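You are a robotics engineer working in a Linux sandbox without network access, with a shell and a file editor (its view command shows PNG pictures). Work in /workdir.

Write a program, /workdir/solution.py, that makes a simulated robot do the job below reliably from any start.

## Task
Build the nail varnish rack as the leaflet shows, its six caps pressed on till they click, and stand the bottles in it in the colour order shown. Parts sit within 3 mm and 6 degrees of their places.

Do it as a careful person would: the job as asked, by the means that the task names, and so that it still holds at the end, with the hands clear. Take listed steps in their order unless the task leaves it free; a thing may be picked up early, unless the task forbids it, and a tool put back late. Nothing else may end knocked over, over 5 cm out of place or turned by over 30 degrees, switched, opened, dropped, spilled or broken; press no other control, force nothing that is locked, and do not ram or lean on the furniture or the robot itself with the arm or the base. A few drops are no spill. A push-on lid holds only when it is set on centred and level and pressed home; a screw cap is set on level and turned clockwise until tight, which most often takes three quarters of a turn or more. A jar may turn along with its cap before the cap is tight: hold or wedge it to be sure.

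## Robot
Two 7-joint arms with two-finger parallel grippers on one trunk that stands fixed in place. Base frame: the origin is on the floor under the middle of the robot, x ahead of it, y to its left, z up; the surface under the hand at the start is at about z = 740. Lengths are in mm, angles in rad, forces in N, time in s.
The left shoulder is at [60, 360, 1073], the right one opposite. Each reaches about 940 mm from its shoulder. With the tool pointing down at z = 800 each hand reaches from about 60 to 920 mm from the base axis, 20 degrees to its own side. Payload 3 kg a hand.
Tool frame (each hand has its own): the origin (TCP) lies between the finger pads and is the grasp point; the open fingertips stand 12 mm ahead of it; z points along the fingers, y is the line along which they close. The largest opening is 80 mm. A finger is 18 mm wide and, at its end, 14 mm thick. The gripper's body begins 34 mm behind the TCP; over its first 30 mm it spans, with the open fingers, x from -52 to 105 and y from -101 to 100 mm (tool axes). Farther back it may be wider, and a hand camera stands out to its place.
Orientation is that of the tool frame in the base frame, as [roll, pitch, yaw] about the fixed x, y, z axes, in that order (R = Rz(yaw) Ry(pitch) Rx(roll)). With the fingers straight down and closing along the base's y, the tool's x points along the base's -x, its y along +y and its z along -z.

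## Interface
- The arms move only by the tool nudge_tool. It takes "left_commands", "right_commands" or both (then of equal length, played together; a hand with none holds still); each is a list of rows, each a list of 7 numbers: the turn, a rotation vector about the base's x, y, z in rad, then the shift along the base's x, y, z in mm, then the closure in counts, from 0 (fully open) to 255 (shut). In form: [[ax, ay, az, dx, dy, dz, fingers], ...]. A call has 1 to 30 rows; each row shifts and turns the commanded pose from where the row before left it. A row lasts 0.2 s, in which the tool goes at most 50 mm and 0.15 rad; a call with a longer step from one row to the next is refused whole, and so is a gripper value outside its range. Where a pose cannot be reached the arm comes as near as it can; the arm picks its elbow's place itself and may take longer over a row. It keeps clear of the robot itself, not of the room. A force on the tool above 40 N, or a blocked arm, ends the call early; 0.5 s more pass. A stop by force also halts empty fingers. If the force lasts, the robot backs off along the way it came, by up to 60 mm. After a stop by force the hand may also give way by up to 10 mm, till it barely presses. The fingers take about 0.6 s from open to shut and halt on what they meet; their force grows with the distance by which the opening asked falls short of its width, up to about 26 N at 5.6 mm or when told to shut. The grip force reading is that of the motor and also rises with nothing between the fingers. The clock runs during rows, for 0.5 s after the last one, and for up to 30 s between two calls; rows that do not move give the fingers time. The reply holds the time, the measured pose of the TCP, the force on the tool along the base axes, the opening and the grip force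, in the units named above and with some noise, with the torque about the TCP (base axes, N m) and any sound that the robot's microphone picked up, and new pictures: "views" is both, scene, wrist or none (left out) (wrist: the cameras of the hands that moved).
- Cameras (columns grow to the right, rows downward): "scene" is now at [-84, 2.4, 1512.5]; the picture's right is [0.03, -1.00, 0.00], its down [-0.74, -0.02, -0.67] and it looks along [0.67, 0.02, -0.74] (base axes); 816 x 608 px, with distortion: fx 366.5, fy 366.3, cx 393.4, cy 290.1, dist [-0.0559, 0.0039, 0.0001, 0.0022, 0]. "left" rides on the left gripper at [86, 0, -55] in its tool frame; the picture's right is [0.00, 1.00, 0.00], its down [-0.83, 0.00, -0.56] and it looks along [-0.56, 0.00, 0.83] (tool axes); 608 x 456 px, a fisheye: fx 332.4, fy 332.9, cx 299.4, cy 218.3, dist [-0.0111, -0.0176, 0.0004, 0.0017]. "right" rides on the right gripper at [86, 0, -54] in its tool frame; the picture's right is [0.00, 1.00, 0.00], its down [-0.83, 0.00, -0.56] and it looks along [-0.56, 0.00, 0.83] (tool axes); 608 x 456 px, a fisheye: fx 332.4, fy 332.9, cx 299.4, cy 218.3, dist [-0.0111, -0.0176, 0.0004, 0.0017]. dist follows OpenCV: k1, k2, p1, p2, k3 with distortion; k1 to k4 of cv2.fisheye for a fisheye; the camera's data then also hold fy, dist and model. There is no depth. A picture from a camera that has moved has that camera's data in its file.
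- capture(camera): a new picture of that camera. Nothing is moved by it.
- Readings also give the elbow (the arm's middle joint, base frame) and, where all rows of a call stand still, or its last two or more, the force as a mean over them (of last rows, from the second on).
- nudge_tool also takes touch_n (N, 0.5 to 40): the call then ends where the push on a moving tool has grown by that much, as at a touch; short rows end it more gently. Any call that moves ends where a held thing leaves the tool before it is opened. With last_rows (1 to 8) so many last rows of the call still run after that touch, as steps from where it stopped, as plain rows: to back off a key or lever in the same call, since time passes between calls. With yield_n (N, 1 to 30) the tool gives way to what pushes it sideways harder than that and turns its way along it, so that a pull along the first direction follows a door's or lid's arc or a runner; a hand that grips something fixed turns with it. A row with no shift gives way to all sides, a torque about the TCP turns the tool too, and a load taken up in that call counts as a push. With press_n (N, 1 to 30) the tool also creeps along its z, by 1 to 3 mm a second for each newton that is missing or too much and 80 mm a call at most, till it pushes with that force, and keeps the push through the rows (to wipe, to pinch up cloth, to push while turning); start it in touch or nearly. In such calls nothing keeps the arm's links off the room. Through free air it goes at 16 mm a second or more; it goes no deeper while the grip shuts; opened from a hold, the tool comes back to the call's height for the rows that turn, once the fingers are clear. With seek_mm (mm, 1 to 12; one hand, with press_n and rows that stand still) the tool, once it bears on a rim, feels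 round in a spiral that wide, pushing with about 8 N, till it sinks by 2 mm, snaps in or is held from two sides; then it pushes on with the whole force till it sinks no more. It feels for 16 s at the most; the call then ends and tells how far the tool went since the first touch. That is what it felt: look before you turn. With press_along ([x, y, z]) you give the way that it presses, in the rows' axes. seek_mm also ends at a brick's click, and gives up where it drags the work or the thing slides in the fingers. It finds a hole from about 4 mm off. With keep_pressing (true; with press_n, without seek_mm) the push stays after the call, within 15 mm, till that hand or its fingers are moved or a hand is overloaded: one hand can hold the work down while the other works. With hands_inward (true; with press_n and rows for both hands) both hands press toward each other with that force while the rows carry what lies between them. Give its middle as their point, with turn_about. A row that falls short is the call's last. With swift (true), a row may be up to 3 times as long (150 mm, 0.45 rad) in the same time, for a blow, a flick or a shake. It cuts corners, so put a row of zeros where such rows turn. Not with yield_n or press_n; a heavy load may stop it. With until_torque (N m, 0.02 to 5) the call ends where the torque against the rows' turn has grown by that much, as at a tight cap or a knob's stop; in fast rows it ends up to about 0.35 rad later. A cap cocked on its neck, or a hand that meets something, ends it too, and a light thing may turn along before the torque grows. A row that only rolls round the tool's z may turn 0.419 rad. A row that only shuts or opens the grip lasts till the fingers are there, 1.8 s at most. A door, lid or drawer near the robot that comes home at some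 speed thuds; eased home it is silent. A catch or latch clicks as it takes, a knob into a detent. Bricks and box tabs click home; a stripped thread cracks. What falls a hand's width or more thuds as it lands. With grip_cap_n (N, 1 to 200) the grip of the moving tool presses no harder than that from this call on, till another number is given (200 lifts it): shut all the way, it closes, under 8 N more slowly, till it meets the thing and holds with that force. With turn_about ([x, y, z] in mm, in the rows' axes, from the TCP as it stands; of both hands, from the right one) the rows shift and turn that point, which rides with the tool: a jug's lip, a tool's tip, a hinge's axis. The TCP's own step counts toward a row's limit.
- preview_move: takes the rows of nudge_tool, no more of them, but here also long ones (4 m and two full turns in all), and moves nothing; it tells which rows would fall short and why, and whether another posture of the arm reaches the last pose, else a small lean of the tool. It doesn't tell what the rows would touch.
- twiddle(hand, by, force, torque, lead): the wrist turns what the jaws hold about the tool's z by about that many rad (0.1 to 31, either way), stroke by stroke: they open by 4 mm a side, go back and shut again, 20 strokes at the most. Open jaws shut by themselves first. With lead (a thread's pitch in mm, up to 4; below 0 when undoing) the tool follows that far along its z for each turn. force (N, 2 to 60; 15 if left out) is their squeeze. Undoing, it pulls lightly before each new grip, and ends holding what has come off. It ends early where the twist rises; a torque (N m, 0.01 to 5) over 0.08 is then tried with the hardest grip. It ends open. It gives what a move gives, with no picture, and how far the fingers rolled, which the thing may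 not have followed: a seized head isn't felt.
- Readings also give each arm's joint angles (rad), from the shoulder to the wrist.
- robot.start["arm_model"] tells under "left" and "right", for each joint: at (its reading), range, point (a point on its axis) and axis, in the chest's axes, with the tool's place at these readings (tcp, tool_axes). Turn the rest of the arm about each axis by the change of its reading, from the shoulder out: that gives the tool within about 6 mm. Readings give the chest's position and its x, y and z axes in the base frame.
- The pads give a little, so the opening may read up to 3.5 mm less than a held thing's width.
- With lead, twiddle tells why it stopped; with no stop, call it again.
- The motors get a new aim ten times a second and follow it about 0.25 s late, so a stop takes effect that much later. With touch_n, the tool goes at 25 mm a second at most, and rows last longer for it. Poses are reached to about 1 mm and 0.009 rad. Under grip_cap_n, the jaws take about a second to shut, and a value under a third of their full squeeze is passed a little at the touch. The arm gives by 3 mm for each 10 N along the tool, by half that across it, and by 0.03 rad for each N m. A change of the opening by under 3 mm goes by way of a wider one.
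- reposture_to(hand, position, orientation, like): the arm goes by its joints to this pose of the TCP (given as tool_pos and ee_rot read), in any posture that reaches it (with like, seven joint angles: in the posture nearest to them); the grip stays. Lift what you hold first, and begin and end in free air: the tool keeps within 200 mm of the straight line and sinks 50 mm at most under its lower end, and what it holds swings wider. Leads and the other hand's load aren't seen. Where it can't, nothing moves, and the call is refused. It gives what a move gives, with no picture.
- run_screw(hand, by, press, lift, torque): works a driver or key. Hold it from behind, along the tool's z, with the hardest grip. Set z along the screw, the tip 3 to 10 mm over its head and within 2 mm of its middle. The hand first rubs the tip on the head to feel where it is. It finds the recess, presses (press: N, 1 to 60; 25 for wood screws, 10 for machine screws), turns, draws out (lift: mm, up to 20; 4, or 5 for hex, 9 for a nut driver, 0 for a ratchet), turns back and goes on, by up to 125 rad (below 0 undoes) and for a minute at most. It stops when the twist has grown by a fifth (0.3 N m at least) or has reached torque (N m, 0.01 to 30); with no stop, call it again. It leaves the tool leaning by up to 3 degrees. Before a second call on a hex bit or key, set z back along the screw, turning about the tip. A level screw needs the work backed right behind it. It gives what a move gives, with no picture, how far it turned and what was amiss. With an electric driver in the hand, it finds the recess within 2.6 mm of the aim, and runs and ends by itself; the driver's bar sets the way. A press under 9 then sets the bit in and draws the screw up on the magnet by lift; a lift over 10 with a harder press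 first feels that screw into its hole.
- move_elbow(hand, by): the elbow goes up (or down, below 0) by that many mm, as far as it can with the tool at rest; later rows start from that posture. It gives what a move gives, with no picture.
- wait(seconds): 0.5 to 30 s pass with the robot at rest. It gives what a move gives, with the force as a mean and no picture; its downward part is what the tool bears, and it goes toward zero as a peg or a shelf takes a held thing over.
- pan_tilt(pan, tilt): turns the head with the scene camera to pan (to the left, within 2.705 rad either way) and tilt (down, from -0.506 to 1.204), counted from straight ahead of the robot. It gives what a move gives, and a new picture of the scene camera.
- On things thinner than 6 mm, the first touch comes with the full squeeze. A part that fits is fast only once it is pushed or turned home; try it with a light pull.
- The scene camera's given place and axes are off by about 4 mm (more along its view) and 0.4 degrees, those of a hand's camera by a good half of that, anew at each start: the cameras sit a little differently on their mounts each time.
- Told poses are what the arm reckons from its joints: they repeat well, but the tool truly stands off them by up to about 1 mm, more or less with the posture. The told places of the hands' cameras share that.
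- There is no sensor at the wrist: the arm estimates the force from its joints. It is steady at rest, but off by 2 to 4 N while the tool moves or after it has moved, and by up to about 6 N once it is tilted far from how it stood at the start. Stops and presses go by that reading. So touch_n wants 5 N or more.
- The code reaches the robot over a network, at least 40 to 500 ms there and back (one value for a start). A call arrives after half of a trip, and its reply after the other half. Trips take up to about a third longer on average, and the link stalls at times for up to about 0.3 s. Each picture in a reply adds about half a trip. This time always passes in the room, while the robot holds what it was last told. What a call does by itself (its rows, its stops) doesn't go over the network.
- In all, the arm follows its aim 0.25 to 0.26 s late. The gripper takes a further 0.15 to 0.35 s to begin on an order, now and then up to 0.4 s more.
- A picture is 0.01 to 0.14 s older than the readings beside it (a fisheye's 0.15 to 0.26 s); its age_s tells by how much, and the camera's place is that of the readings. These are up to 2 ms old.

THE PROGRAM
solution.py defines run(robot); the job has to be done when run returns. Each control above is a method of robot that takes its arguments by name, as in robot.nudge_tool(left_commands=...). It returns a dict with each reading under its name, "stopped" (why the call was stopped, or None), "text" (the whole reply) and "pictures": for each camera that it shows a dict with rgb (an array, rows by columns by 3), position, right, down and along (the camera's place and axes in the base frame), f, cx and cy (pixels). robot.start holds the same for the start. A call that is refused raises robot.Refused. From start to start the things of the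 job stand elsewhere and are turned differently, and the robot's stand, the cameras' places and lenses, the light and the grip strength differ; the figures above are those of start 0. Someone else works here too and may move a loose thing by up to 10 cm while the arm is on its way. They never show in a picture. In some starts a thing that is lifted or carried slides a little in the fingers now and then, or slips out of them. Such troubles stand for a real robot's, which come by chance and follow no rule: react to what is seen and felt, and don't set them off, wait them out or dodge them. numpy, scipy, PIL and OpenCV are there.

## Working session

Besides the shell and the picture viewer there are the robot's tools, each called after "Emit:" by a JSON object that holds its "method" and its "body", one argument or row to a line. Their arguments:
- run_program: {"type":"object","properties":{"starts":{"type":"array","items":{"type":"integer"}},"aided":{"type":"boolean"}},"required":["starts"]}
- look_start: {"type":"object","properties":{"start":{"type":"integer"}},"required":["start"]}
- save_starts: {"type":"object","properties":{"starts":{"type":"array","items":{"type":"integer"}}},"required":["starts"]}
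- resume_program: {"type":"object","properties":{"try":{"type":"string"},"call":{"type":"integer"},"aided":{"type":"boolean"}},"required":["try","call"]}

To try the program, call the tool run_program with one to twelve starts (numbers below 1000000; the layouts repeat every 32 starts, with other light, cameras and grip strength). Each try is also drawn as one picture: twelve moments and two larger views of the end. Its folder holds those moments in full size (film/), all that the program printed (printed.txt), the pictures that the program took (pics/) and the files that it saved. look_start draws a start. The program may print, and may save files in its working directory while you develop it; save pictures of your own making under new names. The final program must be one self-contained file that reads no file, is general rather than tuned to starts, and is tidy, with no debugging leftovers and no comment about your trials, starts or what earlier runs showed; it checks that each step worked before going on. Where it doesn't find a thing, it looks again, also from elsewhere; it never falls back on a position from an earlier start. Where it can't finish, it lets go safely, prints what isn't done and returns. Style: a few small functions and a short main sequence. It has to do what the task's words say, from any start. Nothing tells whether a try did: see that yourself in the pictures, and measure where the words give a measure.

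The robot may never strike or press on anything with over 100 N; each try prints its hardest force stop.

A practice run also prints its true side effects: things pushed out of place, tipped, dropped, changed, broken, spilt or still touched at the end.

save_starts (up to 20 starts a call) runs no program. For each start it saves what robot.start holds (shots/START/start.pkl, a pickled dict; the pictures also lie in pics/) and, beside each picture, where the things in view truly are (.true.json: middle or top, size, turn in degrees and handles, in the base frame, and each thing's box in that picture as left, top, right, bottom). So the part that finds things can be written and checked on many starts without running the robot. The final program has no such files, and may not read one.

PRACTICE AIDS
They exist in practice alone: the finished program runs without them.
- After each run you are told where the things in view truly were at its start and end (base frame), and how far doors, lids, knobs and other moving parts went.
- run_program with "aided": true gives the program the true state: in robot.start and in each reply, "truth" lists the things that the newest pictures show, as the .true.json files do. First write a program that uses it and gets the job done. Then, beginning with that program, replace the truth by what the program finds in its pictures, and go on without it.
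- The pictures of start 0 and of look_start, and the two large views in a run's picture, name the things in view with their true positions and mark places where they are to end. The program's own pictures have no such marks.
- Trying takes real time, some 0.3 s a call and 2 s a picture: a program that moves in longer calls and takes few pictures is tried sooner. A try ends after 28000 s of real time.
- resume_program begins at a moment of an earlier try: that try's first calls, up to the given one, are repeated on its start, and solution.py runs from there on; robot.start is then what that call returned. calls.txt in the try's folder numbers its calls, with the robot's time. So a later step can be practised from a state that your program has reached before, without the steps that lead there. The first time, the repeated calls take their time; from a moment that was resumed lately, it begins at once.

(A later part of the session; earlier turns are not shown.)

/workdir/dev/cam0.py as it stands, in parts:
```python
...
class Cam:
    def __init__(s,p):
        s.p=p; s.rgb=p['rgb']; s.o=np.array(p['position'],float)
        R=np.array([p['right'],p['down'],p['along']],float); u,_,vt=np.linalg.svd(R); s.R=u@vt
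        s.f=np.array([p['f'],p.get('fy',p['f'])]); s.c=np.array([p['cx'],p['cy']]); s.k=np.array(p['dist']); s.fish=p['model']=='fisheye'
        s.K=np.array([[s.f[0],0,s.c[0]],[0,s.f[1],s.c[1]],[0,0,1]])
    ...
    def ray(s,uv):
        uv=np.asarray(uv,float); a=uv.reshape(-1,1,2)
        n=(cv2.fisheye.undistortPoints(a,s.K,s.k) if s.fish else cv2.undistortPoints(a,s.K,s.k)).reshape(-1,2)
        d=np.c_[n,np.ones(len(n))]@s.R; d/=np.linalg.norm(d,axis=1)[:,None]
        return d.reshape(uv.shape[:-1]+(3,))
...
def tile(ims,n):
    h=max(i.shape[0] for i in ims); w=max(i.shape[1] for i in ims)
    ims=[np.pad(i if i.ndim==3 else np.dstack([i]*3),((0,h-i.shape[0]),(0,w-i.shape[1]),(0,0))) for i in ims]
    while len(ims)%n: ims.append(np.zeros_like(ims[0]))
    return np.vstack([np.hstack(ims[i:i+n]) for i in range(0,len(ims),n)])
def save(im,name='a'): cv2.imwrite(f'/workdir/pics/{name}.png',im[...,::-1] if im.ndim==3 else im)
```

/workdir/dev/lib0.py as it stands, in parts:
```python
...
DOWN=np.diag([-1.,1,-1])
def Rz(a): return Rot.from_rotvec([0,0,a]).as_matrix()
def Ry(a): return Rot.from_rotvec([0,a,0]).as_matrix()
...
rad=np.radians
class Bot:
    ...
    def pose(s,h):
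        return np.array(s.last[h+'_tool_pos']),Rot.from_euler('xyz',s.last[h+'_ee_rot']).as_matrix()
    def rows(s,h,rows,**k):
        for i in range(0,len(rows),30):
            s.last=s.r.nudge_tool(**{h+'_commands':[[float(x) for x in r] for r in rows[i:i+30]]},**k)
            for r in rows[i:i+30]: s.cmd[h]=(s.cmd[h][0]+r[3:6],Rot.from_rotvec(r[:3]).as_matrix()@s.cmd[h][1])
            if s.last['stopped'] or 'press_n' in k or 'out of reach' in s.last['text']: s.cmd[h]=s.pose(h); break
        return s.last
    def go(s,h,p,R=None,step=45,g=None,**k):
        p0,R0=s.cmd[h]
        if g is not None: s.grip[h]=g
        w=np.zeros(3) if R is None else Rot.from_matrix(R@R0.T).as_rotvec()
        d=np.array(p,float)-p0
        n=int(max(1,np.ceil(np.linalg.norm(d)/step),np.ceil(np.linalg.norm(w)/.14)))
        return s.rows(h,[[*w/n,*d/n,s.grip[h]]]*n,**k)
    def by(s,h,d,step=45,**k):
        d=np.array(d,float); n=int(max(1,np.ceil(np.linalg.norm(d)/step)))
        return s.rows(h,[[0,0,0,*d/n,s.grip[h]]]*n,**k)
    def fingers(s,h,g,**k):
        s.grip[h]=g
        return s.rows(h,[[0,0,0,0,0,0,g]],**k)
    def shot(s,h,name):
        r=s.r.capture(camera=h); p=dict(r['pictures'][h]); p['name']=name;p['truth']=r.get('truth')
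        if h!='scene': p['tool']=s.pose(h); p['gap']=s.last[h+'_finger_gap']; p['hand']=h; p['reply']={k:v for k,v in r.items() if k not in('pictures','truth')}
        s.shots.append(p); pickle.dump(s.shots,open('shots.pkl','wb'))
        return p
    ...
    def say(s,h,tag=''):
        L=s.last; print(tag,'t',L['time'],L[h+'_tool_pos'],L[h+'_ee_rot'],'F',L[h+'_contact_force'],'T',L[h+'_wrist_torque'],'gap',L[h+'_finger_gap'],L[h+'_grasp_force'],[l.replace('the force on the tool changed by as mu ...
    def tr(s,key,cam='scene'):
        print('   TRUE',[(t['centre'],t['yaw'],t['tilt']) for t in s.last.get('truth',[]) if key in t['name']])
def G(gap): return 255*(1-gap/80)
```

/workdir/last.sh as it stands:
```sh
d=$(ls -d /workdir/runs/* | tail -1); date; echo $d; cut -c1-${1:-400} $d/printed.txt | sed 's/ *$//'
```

View /workdir/runs/006_start0/film.png

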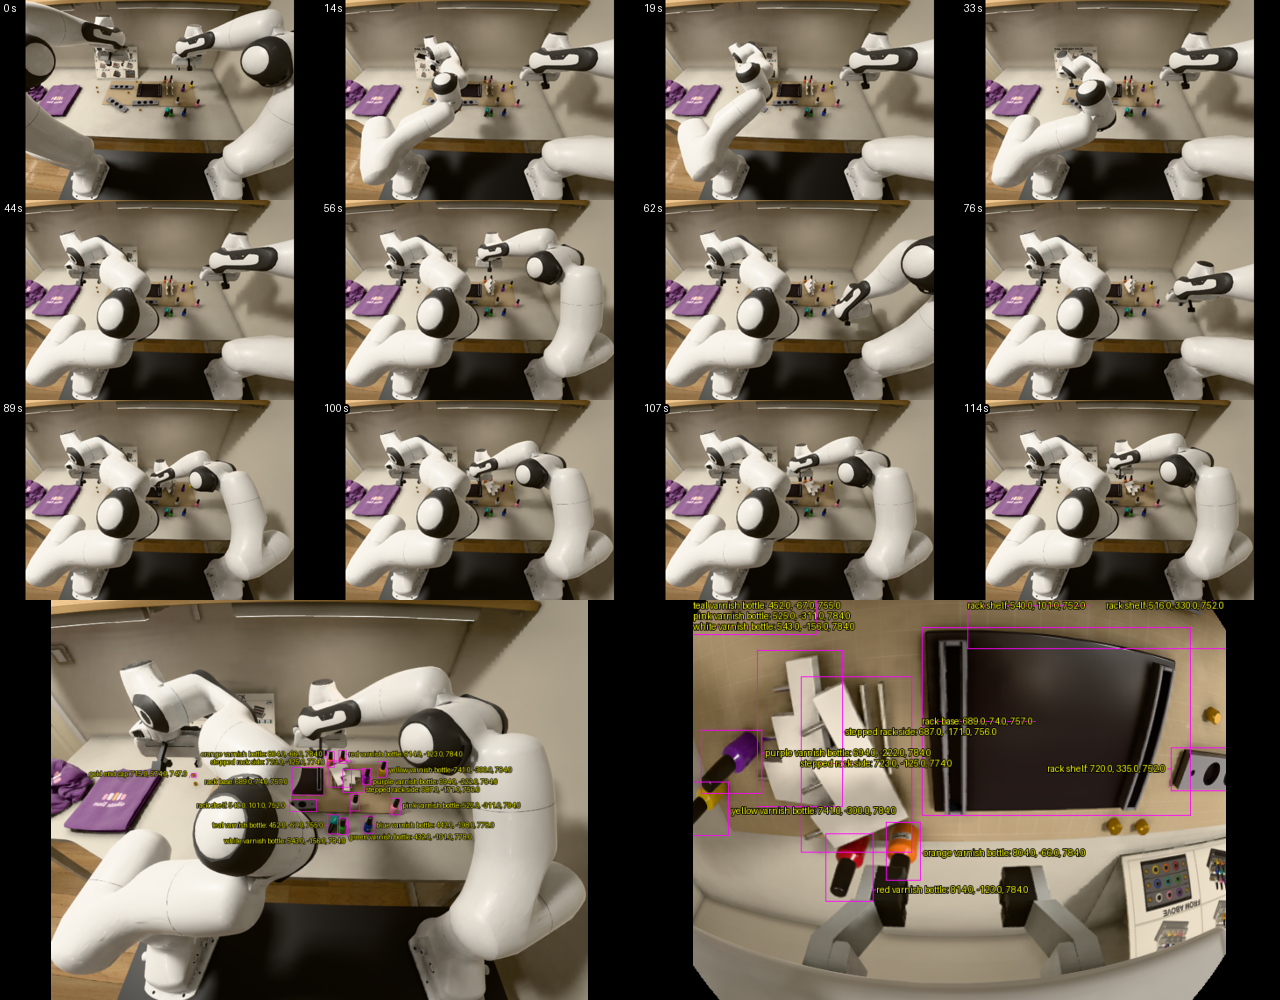

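```bash
cd /workdir; cat > t.py <<'E'
import sys; sys.path.insert(0,'dev')
from cam0 import *
S=pickle.load(open('runs/006_start0/shots.pkl','rb'))
print([(s['name'],s['gap']) for s in S])
g=lambda im:(255*(im/255.)**.5).astype(np.uint8)
ims=[]
for i,x0 in [(1,40),(7,70),(8,125),(10,190)]:
    im=cv2.resize(g(S[i]['rgb'][290:456,x0:x0+170]),None,fx=5,fy=5,interpolation=cv2.INTER_CUBIC)
    for x in range(0,608,10):
        if x0<=x<x0+170: im[::6,(x-x0)*5+2]=(0,255,0); cv2.putText(im,str(x),((x-x0)*5+3,10),0,.35,(255,0,0))
    for y in range(290,456,10): im[(y-290)*5+2,::6]=(0,255,0); cv2.putText(im,str(y),(0,(y-290)*5),0,.35,(255,0,0))
    ims.append(im)
save(tile(ims,2))
for s in S[:3]+S[-1:]:
    p,R=s['tool']; print((R.T@(s['position']-p)).round(2),(np.array([s['right'],s['down'],s['along']])@R).round(4).tolist())
E
python3 t.py
```

```text
[('cal', 80.0), ('cal', 80.0), ('cal', 80.0), ('cal', 80.0), ('cal', 80.0), ('cal', 80.0), ('cal', 80.0), ('fingers', 60.0), ('fingers', 30.0), ('fingers', 10.0), ('fingers', 0.0), ('basegrip', 36.0), ('baselift', 0.0)]
[ 86.2    0.56 -54.3 ] [[-0.0012, 1.0, 0.0009], [-0.8278, -0.0005, -0.561], [-0.561, -0.0014, 0.8278]]
[ 85.23   0.63 -53.97] [[-0.0008, 1.0, -0.0007], [-0.827, -0.001, -0.5623], [-0.5623, 0.0002, 0.8269]]
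[ 84.84  -0.53 -54.6 ] [[-0.0005, 0.9999, -0.0016], [-0.8265, -0.0012, -0.5629], [-0.5629, 0.0009, 0.8266]]
[ 86.38   0.68 -54.14] [[-0.0018, 1.0, -0.0], [-0.828, -0.0015, -0.5607], [-0.5607, -0.001, 0.828]]
```

View /workdir/pics/a.png

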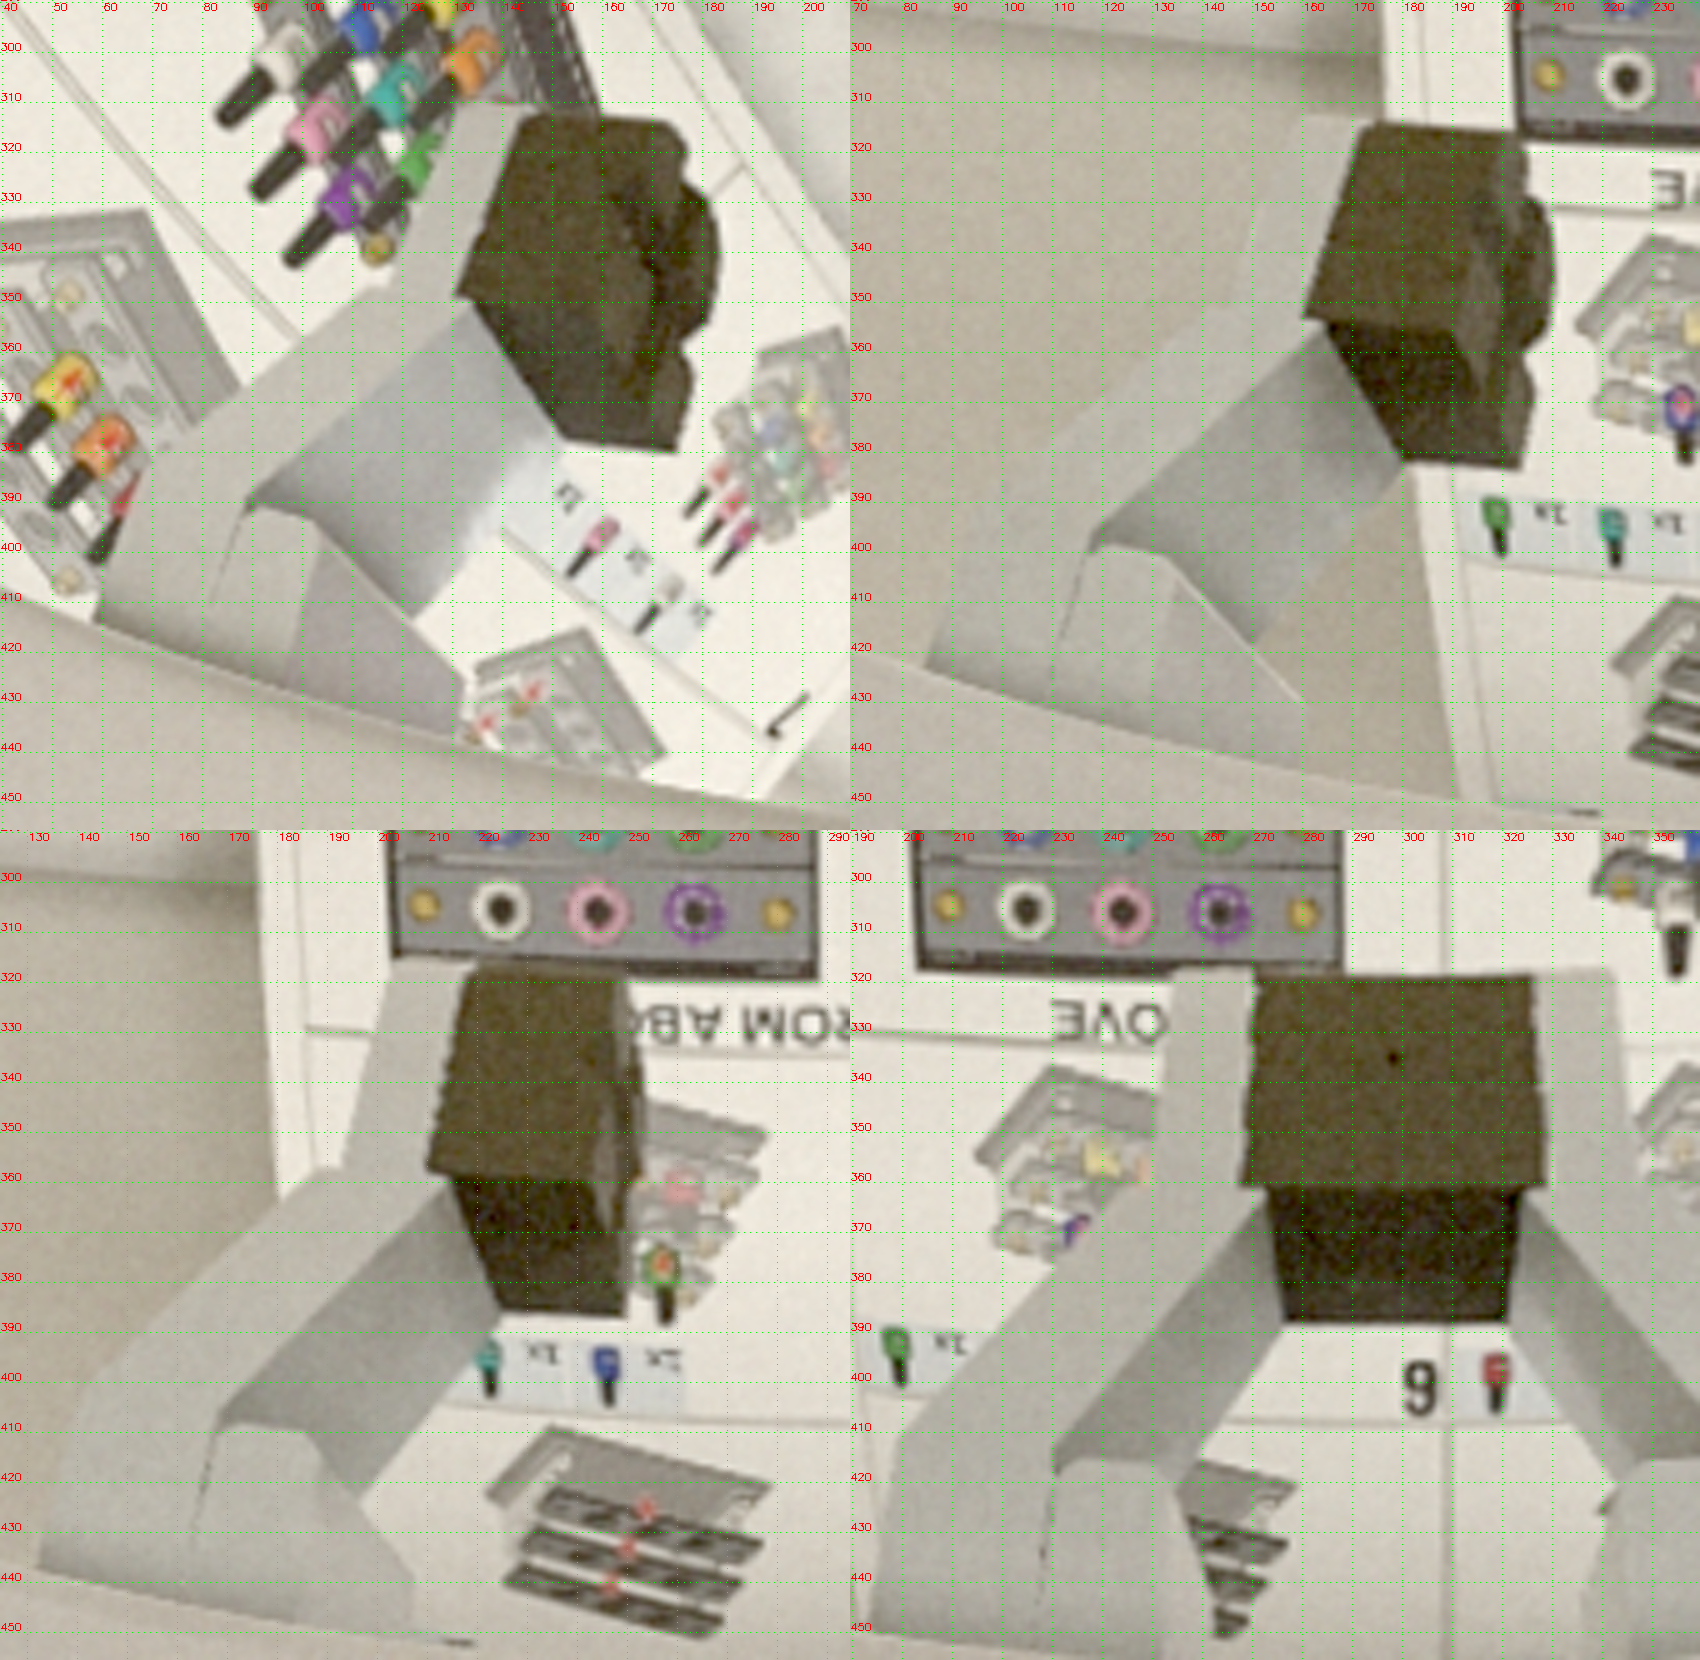

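```bash
cd /workdir; cat > t.py <<'E'
import sys; sys.path.insert(0,'dev')
from cam0 import *
S=pickle.load(open('runs/006_start0/shots.pkl','rb'))
p=dict(S[0]); p.update(position=[85.7,0,-54.3],right=[0,1,0],down=[-.8273,0,-.5618],along=[-.5618,0,.8273])
c=Cam(p)
A=[(143.5,312.5),(131,348.5),(152,377.5),(174,380),(131,310),(117,346),(70,381),(59,414)]
B=[(269,318.5),(266,361),(274.5,388.5),(297,388.5),(252,317),(248,360),(198,411),(192,449)]
for a,b in zip(A,B):
    M=np.zeros((3,3));v=np.zeros(3)
    for uv,o in [(a,c.o+[0,40,0]),(b,c.o)]:
        d=c.ray(uv);Q=np.eye(3)-np.outer(d,d);M+=Q;v+=Q@o
    print(np.linalg.solve(M,v).round(1))
for r in ['004_start0','005_start0','006_start0']:
  for s in pickle.load(open(f'runs/{r}/shots.pkl','rb')):
    if 'tool' in s and s['name']!='fingers':
        p,R=s['tool']; print(s['name'],p,(s['position']-p-R@[85.67,-.15,-54.3]).round(2))
E
python3 t.py
cat dev/lib0.py > solution.py; cat >> solution.py <<'E'
def run(robot):
    b=Bot(robot); t0=time.time()
    b.go('right',[450,-330,1050])
    h='left'
    for y,ty,off in [(-78,163,0),(-124,-13,1)]:
        b.go(h,[721,y,900],DOWN,g=G(24))
        b.go(h,[721,y,826],step=25)
        b.fingers(h,255)
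        b.by(h,[0,0,100],step=25)
        b.go(h,[721,ty+off,926],DOWN); b.go(h,[721,ty+off,826+27]); b.shot(h,'side_over')
        b.by(h,[0,0,-20],step=3,touch_n=6); b.say(h,'down'); b.tr('side')
        if b.pose(h)[0][2]>840:
            b.rows(h,[[0,0,0,0,0,0,255]]*2,press_n=10,seek_mm=4); b.say(h,'seek')
        b.fingers(h,G(24))
        b.by(h,[0,0,90],step=30);b.tr('side')
    for (x,y,z,yaw),(tx,tz),off in [((720,335,746,-90),(642,782),(0,0)),((540,101,746,-86),(688,810),(2,1))]:
        R=Rz(rad(yaw))@DOWN
        b.go(h,[x,y,930],R,g=G(60)); b.go(h,[x,y,z+14],step=30); b.fingers(h,255); b.say(h,'grip')
        b.by(h,[0,0,150],step=30); b.by(h,[0,0,0]); b.say(h,'lifted')
        b.go(h,[tx+off[0],75+off[1],910],Rz(rad(-90))@DOWN); b.go(h,[tx+off[0],75+off[1],tz+14+22+4],step=20); b.shot(h,'shelf_over'); b.tr('shelf')
        b.by(h,[0,0,-29],step=3,touch_n=8); b.say(h,'down'); b.tr('shelf')
        if b.pose(h)[0][2]>tz+17:
            b.rows(h,[[0,0,0,0,0,0,255]]*2,press_n=10,seek_mm=4); b.say(h,'seek'); b.tr('shelf')
        b.fingers(h,G(54)); b.by(h,[0,0,120],step=30); b.tr('shelf')
    b.go(h,[600,75,960],DOWN); b.shot(h,'rack')
    b.go(h,[715,574,900],DOWN,g=G(32)); b.go(h,[715,574,754],step=30); b.shot(h,'cap_at'); b.fingers(h,255); b.say(h,'grip')
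    b.by(h,[0,0,150]); b.go(h,[642,163,904]); b.go(h,[642,163,804+14+4],step=25); b.shot(h,'cap_over'); b.tr('cap')
    b.by(h,[0,0,-15],step=2,touch_n=6); b.say(h,'down'); b.tr('cap')
    for i in range(7):
        b.by(h,[0,0,-2]); b.say(h,'push'); b.tr('cap')
        if b.last[h+'_contact_force'][2]>28: break
    b.fingers(h,G(28)); b.by(h,[0,0,40]); b.shot(h,'cap_on'); b.tr('cap'); b.by(h,[0,0,100])
    b.go(h,[400,230,900],DOWN,g=G(16))
    for t in [0,35,50,65,-25,-45]:
        b.go(h,[380,200,860],Rz(rad(-90))@Ry(rad(-t))@DOWN); b.go(h,[380,200,{0:765,-45:825}.get(t,790)])
        b.by(h,[0,0,-70],step=4,touch_n=7); b.say(h,'tilt %d'%t); b.go(h,[380,200,860])
    print('real',time.time()-t0, ' '*3000)
E
```

```text
[ 9.3 -8.8  6.2]
[ 8.4 -8.8 -7.6]
[-7.5 -7.5 -8.2]
[-10.1  -0.7  -6.7]
[  9.  -13.9   6.9]
[  8.8 -13.6  -7.8]
[  9.8 -24.3 -24.2]
[  9.4 -24.3 -35. ]
leaflet [ 722.4  420.1 1040.2] [-0.71  0.42 -0.25]
leaflet [865.6 320.5 901.7] [-0.5   0.68 -0.12]
leaflet [867.7 479.5 902.1] [-0.97  1.27 -0.03]
leaflet [ 869.7  480.9 1001.3] [-0.45  0.89  1.05]
leaflet [ 871.5  339.7 1003.8] [-0.75  0.91  0.24]
shelf [737.1 334.6 855.5] [-0.73  0.71 -1.1 ]
cap [752.1 574.3 800.1] [-0.59  0.13  0.24]
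base [675.7  74.3 921.6] [-0.44  0.38  0.03]
base [713.4 160.  839.1] [-0.56  0.63 -0.37]
side [687.7 -13.  931.2] [-0.65  0.49  0.06]
base [688.1  86.4 921.7] [-0.55  0.12  0.37]
sides [ 692.9 -101.7  927.7] [-0.93  0.8  -0.1 ]
bottle [ 651.1 -221.3  900.7] [-0.91  0.84 -0.14]
side_pre [721.2 -78.2 821.2] [-0.63  0.64 -0.6 ]
side_over [716.5 107.6 910.4] [-0.51  1.1  -0.16]
side_done [717.9 105.7 925.6] [-1.07  0.62  0.16]
side_pre [ 720.9 -123.4  821.2] [-0.82  0.58 -0.13]
side_over [721.  -13.4 848. ] [-0.74  0.92 -0.07]
side_done [721.  -13.  931.1] [-0.67  0.68 -0.34]
cal [724.6 334.7 886.7] [-0.53  0.71  0.  ]
cal [720.5 339.8 886.6] [-0.69  0.57 -0.33]
cal [729.7 331.2 920.3] [-0.57  0.72  0.3 ]
cal [728.5 381.1 877.5] [-0.55  0.72 -0.27]
cal [770.7 333.9 847.9] [-0.57  0.76 -0.43]
cal [720.5 329.8 887.1] [-0.35  0.26  0.13]
cal [660.9 334.6 902.2] [-0.73  0.71 -0.03]
basegrip [687.6  -9.6 769.4] [-1.13  0.62 -0.4 ]
baselift [689.  -10.5 848.5] [-0.72  0.83 -0.15]
```

Emit:
{"method": "run_program", "body": {
  "starts": [0],
  "aided": true
}}

```text
start 0: the program ran to its end; ended at 154 s after 90 calls; force stops 4, the hardest at 41 N; side effects: none; picture: runs/007_start0/film.png
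truly, at the start (base frame, mm): rack base middle [688.0, 75.0, 757.0], turned -90.0 degrees; stepped rack side middle [688.0, -78.0, 798.0], turned -90.0 degrees; stepped rack side middle [688.0, -124.0, 798.0], turned -90.0 degrees; rack shelf middle [516.0, 330.0, 752.0], turned 58.0 degrees; red varnish bottle middle [814.0, -123.0, 784.0], turned -36.0 degrees; orange varnish bottle middle [804.0, -66.0, 784.0], turned -87.0 degrees; yellow varnish bottle middle [741.0, -300.0, 784.0], turned 66.0 degrees; rack shelf middle [540.0, 101.0, 752.0], turned -86.0 degrees; green varnish bottle middle [432.0, -101.0, 778.0], turned 106.0 degrees; teal varnish bottle middle [452.0, -67.0, 755.0], turned -112.0 degrees; blue varnish bottle middle [442.0, -198.0, 778.0], turned -69.0 degrees; rack shelf middle [720.0, 335.0, 752.0], turned -90.0 degrees; purple varnish bottle middle [694.0, -222.0, 784.0], turned -42.0 degrees; pink varnish bottle middle [525.0, -311.0, 784.0], turned -40.0 degrees; white varnish bottle middle [543.0, -156.0, 784.0], turned 87.0 degrees; gold end cap middle [715.0, 574.0, 747.0], turned 163.0 degrees
truly, at the end (base frame, mm): rack base middle [688.0, 75.0, 757.0], turned -90.0 degrees; stepped rack side middle [689.0, 162.0, 808.0], turned -90.0 degrees; stepped rack side middle [688.0, -124.0, 798.0], turned -90.0 degrees; rack shelf middle [516.0, 330.0, 752.0], turned 58.0 degrees; red varnish bottle middle [814.0, -123.0, 784.0], turned -36.0 degrees; orange varnish bottle middle [804.0, -66.0, 784.0], turned -87.0 degrees; yellow varnish bottle middle [741.0, -300.0, 784.0], turned 66.0 degrees; rack shelf middle [689.0, 76.0, 811.0], turned -90.0 degrees; green varnish bottle middle [432.0, -101.0, 778.0], turned 106.0 degrees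; teal varnish bottle middle [452.0, -67.0, 755.0], turned -112.0 degrees; blue varnish bottle middle [442.0, -198.0, 778.0], turned -69.0 degrees; rack shelf middle [642.0, 74.0, 782.0], turned -90.0 degrees; purple varnish bottle middle [694.0, -222.0, 784.0], turned -42.0 degrees; pink varnish bottle middle [525.0, -311.0, 784.0], turned -40.0 degrees; white varnish bottle middle [543.0, -156.0, 784.0], turned 87.0 degrees; gold end cap middle [643.0, 162.0, 802.0], turned 163.0 degrees
```

```bash
cd /workdir; ./last.sh
```

```text
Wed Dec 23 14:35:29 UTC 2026
/workdir/runs/007_start0
down t 16.2 [721.0, 163.1, 835.4] [-3.14, -0.002, -3.14] F [0.5, -0.4, 3.2] T [0.04, -0.01, 0.07] gap 9.8 26.3 ['stopped in row 7 (left hand): touch']
   TRUE [([688.0, 163.0, 808.0], -90.0, 0), ([688.0, -124.0, 798.0], -90.0, 0)]
   TRUE [([688.0, 164.0, 808.0], -90.0, 0), ([688.0, -124.0, 798.0], -90.0, 0)]
down t 31.7 [720.6, -11.9, 832.4] [-3.141, -0.003, 3.141] F [1.0, 0.0, 2.7] T [-0.03, 0.11, 0.09] gap 0.0 20.8 []
   TRUE [([688.0, 164.0, 808.0], -90.0, 0), ([688.0, -124.0, 798.0], -90.0, 0)]
   TRUE [([688.0, 164.0, 808.0], -90.0, 0), ([688.0, -124.0, 798.0], -90.0, 0)]
grip t 41.8 [719.8, 335.3, 760.1] [-3.142, -0.002, 1.571] F [1.7, 0.0, 0.9] T [0.49, 0.06, -0.1] gap 43.8 26.0 []
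lifted t 44.7 [719.5, 335.5, 909.9] [-3.142, -0.002, 1.571] F [-0.7, 0.4, -2.0] T [0.17, -0.23, -0.01] gap 43.8 26.0 []
   TRUE [([516.0, 330.0, 752.0], 58.0, 5), ([540.0, 101.0, 752.0], -86.0, 0), ([642.0, 75.0, 814.0], -90.0, 0)]
down t 52.1 [642.0, 75.6, 794.6] [3.141, -0.011, 1.564] F [1.4, -0.2, 4.1] T [0.15, 0.09, 0.14] gap 43.8 26.3 []
   TRUE [([516.0, 330.0, 752.0], 58.0, 5), ([540.0, 101.0, 752.0], -86.0, 0), ([642.0, 76.0, 787.0], -90.0, 1)]
   TRUE [([516.0, 330.0, 752.0], 58.0, 5), ([540.0, 101.0, 752.0], -86.0, 0), ([642.0, 76.0, 783.0], -90.0, 4)]
grip t 60.9 [540.0, 102.1, 760.3] [-3.14, 0.0, 1.637] F [-0.5, 0.6, 1.9] T [-0.16, 0.01, -0.11] gap 43.8 26.1 []
lifted t 63.7 [539.8, 101.6, 910.2] [-3.14, 0.0, 1.637] F [-0.8, -0.4, 0.0] T [0.0, 0.04, 0.04] gap 43.8 25.5 []
   TRUE [([516.0, 330.0, 752.0], 58.0, 5), ([690.0, 76.0, 842.0], -90.0, 2), ([642.0, 76.0, 783.0], -90.0, 4)]
down t 70.2 [690.2, 76.5, 821.7] [3.14, -0.012, 1.573] F [0.1, -0.1, 2.8] T [0.23, -0.12, -0.03] gap 43.8 26.0 []
   TRUE [([516.0, 330.0, 752.0], 58.0, 5), ([690.0, 76.0, 814.0], -90.0, 21), ([642.0, 75.0, 782.0], -90.0, 4)]
   TRUE [([516.0, 330.0, 752.0], 58.0, 5), ([690.0, 76.0, 810.0], -90.0, 22), ([642.0, 76.0, 782.0], -90.0, 4)]
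grip t 84.2 [714.8, 574.4, 754.1] [-3.141, 0.0, 3.14] F [1.0, -0.9, 0.8] T [0.14, 0.23, -0.04] gap 14.8 26.1 []
   TRUE [([643.0, 164.0, 815.0], 163.0, 0)]
down t 93.4 [642.4, 163.4, 810.7] [-3.141, 0.0, 3.14] F [-1.6, -1.3, 0.9] T [0.26, -0.01, 0.13] gap 14.8 25.8 ['stopped in row 8 (left hand): touch']
   TRUE [([643.0, 164.0, 804.0], 163.0, 0)]
push t 94.4 [642.5, 163.3, 810.6] [-3.141, 0.0, 3.14] F [-2.4, -1.0, 4.2] T [0.25, 0.01, 0.14] gap 14.8 25.6 []
   TRUE [([643.0, 164.0, 803.0], 163.0, 0)]
push t 95.5 [642.6, 163.2, 810.4] [-3.141, 0.002, 3.14] F [-4.1, -0.5, 8.0] T [0.25, 0.04, 0.16] gap 14.8 26.0 []
   TRUE [([643.0, 163.0, 803.0], 163.0, 0)]
push t 96.5 [642.1, 163.1, 809.6] [-3.141, 0.002, 3.138] F [-5.9, -1.2, 11.3] T [0.22, 0.11, 0.19] gap 14.8 25.5 ['heard: snap']
   TRUE [([643.0, 163.0, 802.0], 163.0, 0)]
push t 97.6 [642.2, 163.0, 809.5] [3.141, 0.004, 3.138] F [-5.7, -1.2, 14.7] T [0.24, 0.1, 0.2] gap 14.8 26.1 []
   TRUE [([643.0, 163.0, 802.0], 163.0, 1)]
push t 98.6 [642.6, 163.1, 808.5] [-3.14, 0.009, 3.141] F [-6.2, -1.1, 18.0] T [0.28, -0.06, 0.25] gap 15.0 25.9 []
   TRUE [([643.0, 163.0, 802.0], 163.0, 1)]
push t 99.6 [642.9, 163.1, 807.8] [3.142, 0.005, 3.14] F [-8.1, -0.1, 20.6] T [0.34, 0.06, 0.25] gap 15.0 26.0 []
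   TRUE [([643.0, 163.0, 802.0], 163.0, 0)]
push t 100.7 [643.0, 163.1, 807.7] [3.142, 0.005, 3.14] F [-7.1, 0.1, 23.0] T [0.34, 0.09, 0.24] gap 15.0 25.2 []
   TRUE [([643.0, 163.0, 802.0], 162.0, 0)]
   TRUE [([643.0, 162.0, 802.0], 163.0, 2)]
tilt 0 t 115.2 [380.4, 200.0, 752.3] [3.138, -0.004, 1.569] F [1.0, -0.9, 1.0] T [0.27, 0.14, 0.06] gap 15.8 0.1 ['stopped in row 5 (left hand): touch']
tilt 35 t 123.5 [379.1, 200.0, 755.2] [-3.138, 0.615, 1.572] F [0.0, 0.2, 2.0] T [0.31, 0.0, 0.18] gap 15.8 0.0 ['stops so far: 1, the hardest at 40 N', 'stopped in row 11 (left hand): the force on the tool passed its limit at 40 N (the readings are from after the stop); the commanded pose is now the measured one']
tilt 50 t 129.0 [380.2, 200.1, 781.0] [3.141, 0.867, 1.571] F [0.2, -0.6, 0.7] T [0.15, -0.09, 0.09] gap 16.0 0.1 ['stops so far: 2, the hardest at 40 N', 'stopped in row 4 (left hand): the force on the tool passed its limit at 40 N (the readings are from after the stop); the commanded pose is now the measured one']
tilt 65 t 134.1 [380.4, 200.1, 809.0] [-3.133, 1.129, 1.574] F [-2.1, -1.2, 2.4] T [0.09, 0.03, 0.08] gap 16.0 0.1 ['stops so far: 3, the hardest at 41 N', 'stopped in row 2 (left hand): touch']
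tilt -25 t 142.8 [379.9, 199.9, 754.9] [-3.136, -0.429, 1.573] F [-0.3, -0.8, 2.0] T [0.16, 0.04, 0.07] gap 16.0 0.0 ['stops so far: 4, the hardest at 41 N', 'stopped in row 11 (left hand): the force on the tool passed its limit at 40 N (the readings are from after the stop); the commanded pose is now the measured one']
tilt -45 t 151.6 [380.4, 199.7, 755.0] [-3.142, -0.785, 1.573] F [0.9, 0.0, 1.0] T [0.1, 0.1, 0.05] gap 16.0 0.1 ['stops so far: 4, the hardest at 41 N', 'stopped in row 18 (left hand): touch']
real 128.68427300453186
```

```bash
cd /workdir
cat dev/lib0.py > solution.py; cat >> solution.py <<'E'
def both(b,goals,**k):
    n=1; D={}
    for h,(p,R) in goals.items():
        p0,R0=b.cmd[h]; w=Rot.from_matrix(R@R0.T).as_rotvec(); d=np.array(p,float)-p0; D[h]=(w,d); b.cmd[h]=(np.array(p,float),R)
        n=int(max(n,np.ceil(np.linalg.norm(d)/48),np.ceil(np.linalg.norm(w)/.14)))
    b.last=b.r.nudge_tool(**{h+'_commands':[[*map(float,w/n),*map(float,d/n),0]]*n+[[0]*7]*2 for h,(w,d) in D.items()},**k)
    for h,p in b.last['pictures'].items():
        b.shots.append(dict(p,hand=h,reply={k:v for k,v in b.last.items() if k not in('pictures','truth')}))
def run(robot):
    b=Bot(robot); t0=time.time()
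    s=max((t['centre'] for t in robot.start['truth'] if 'side' in t['name']),key=lambda c:c[1])
    mx,my=s[0]-13,s[1]+153
    for x,yl,yr,t in [(20,380,-130,0),(20,130,-380,0),(-260,130,-380,15),(-260,380,-130,15)]:
        R=Ry(rad(t))@DOWN
        both(b,{'left':([mx+x,my+yl,990],R),'right':([mx+x,my+yr,990],R)},views='wrist')
    both(b,{'left':([380,380,1100],DOWN),'right':([380,-360,1100],DOWN)},views='scene')
    pickle.dump(b.shots,open('shots.pkl','wb')); pickle.dump(robot.start,open('start.pkl','wb'))
    print(b.last['left_joint angles'],b.last['right_joint angles'],'real',t0%10000,time.time()-t0)
E
```

```text
(no output)
```

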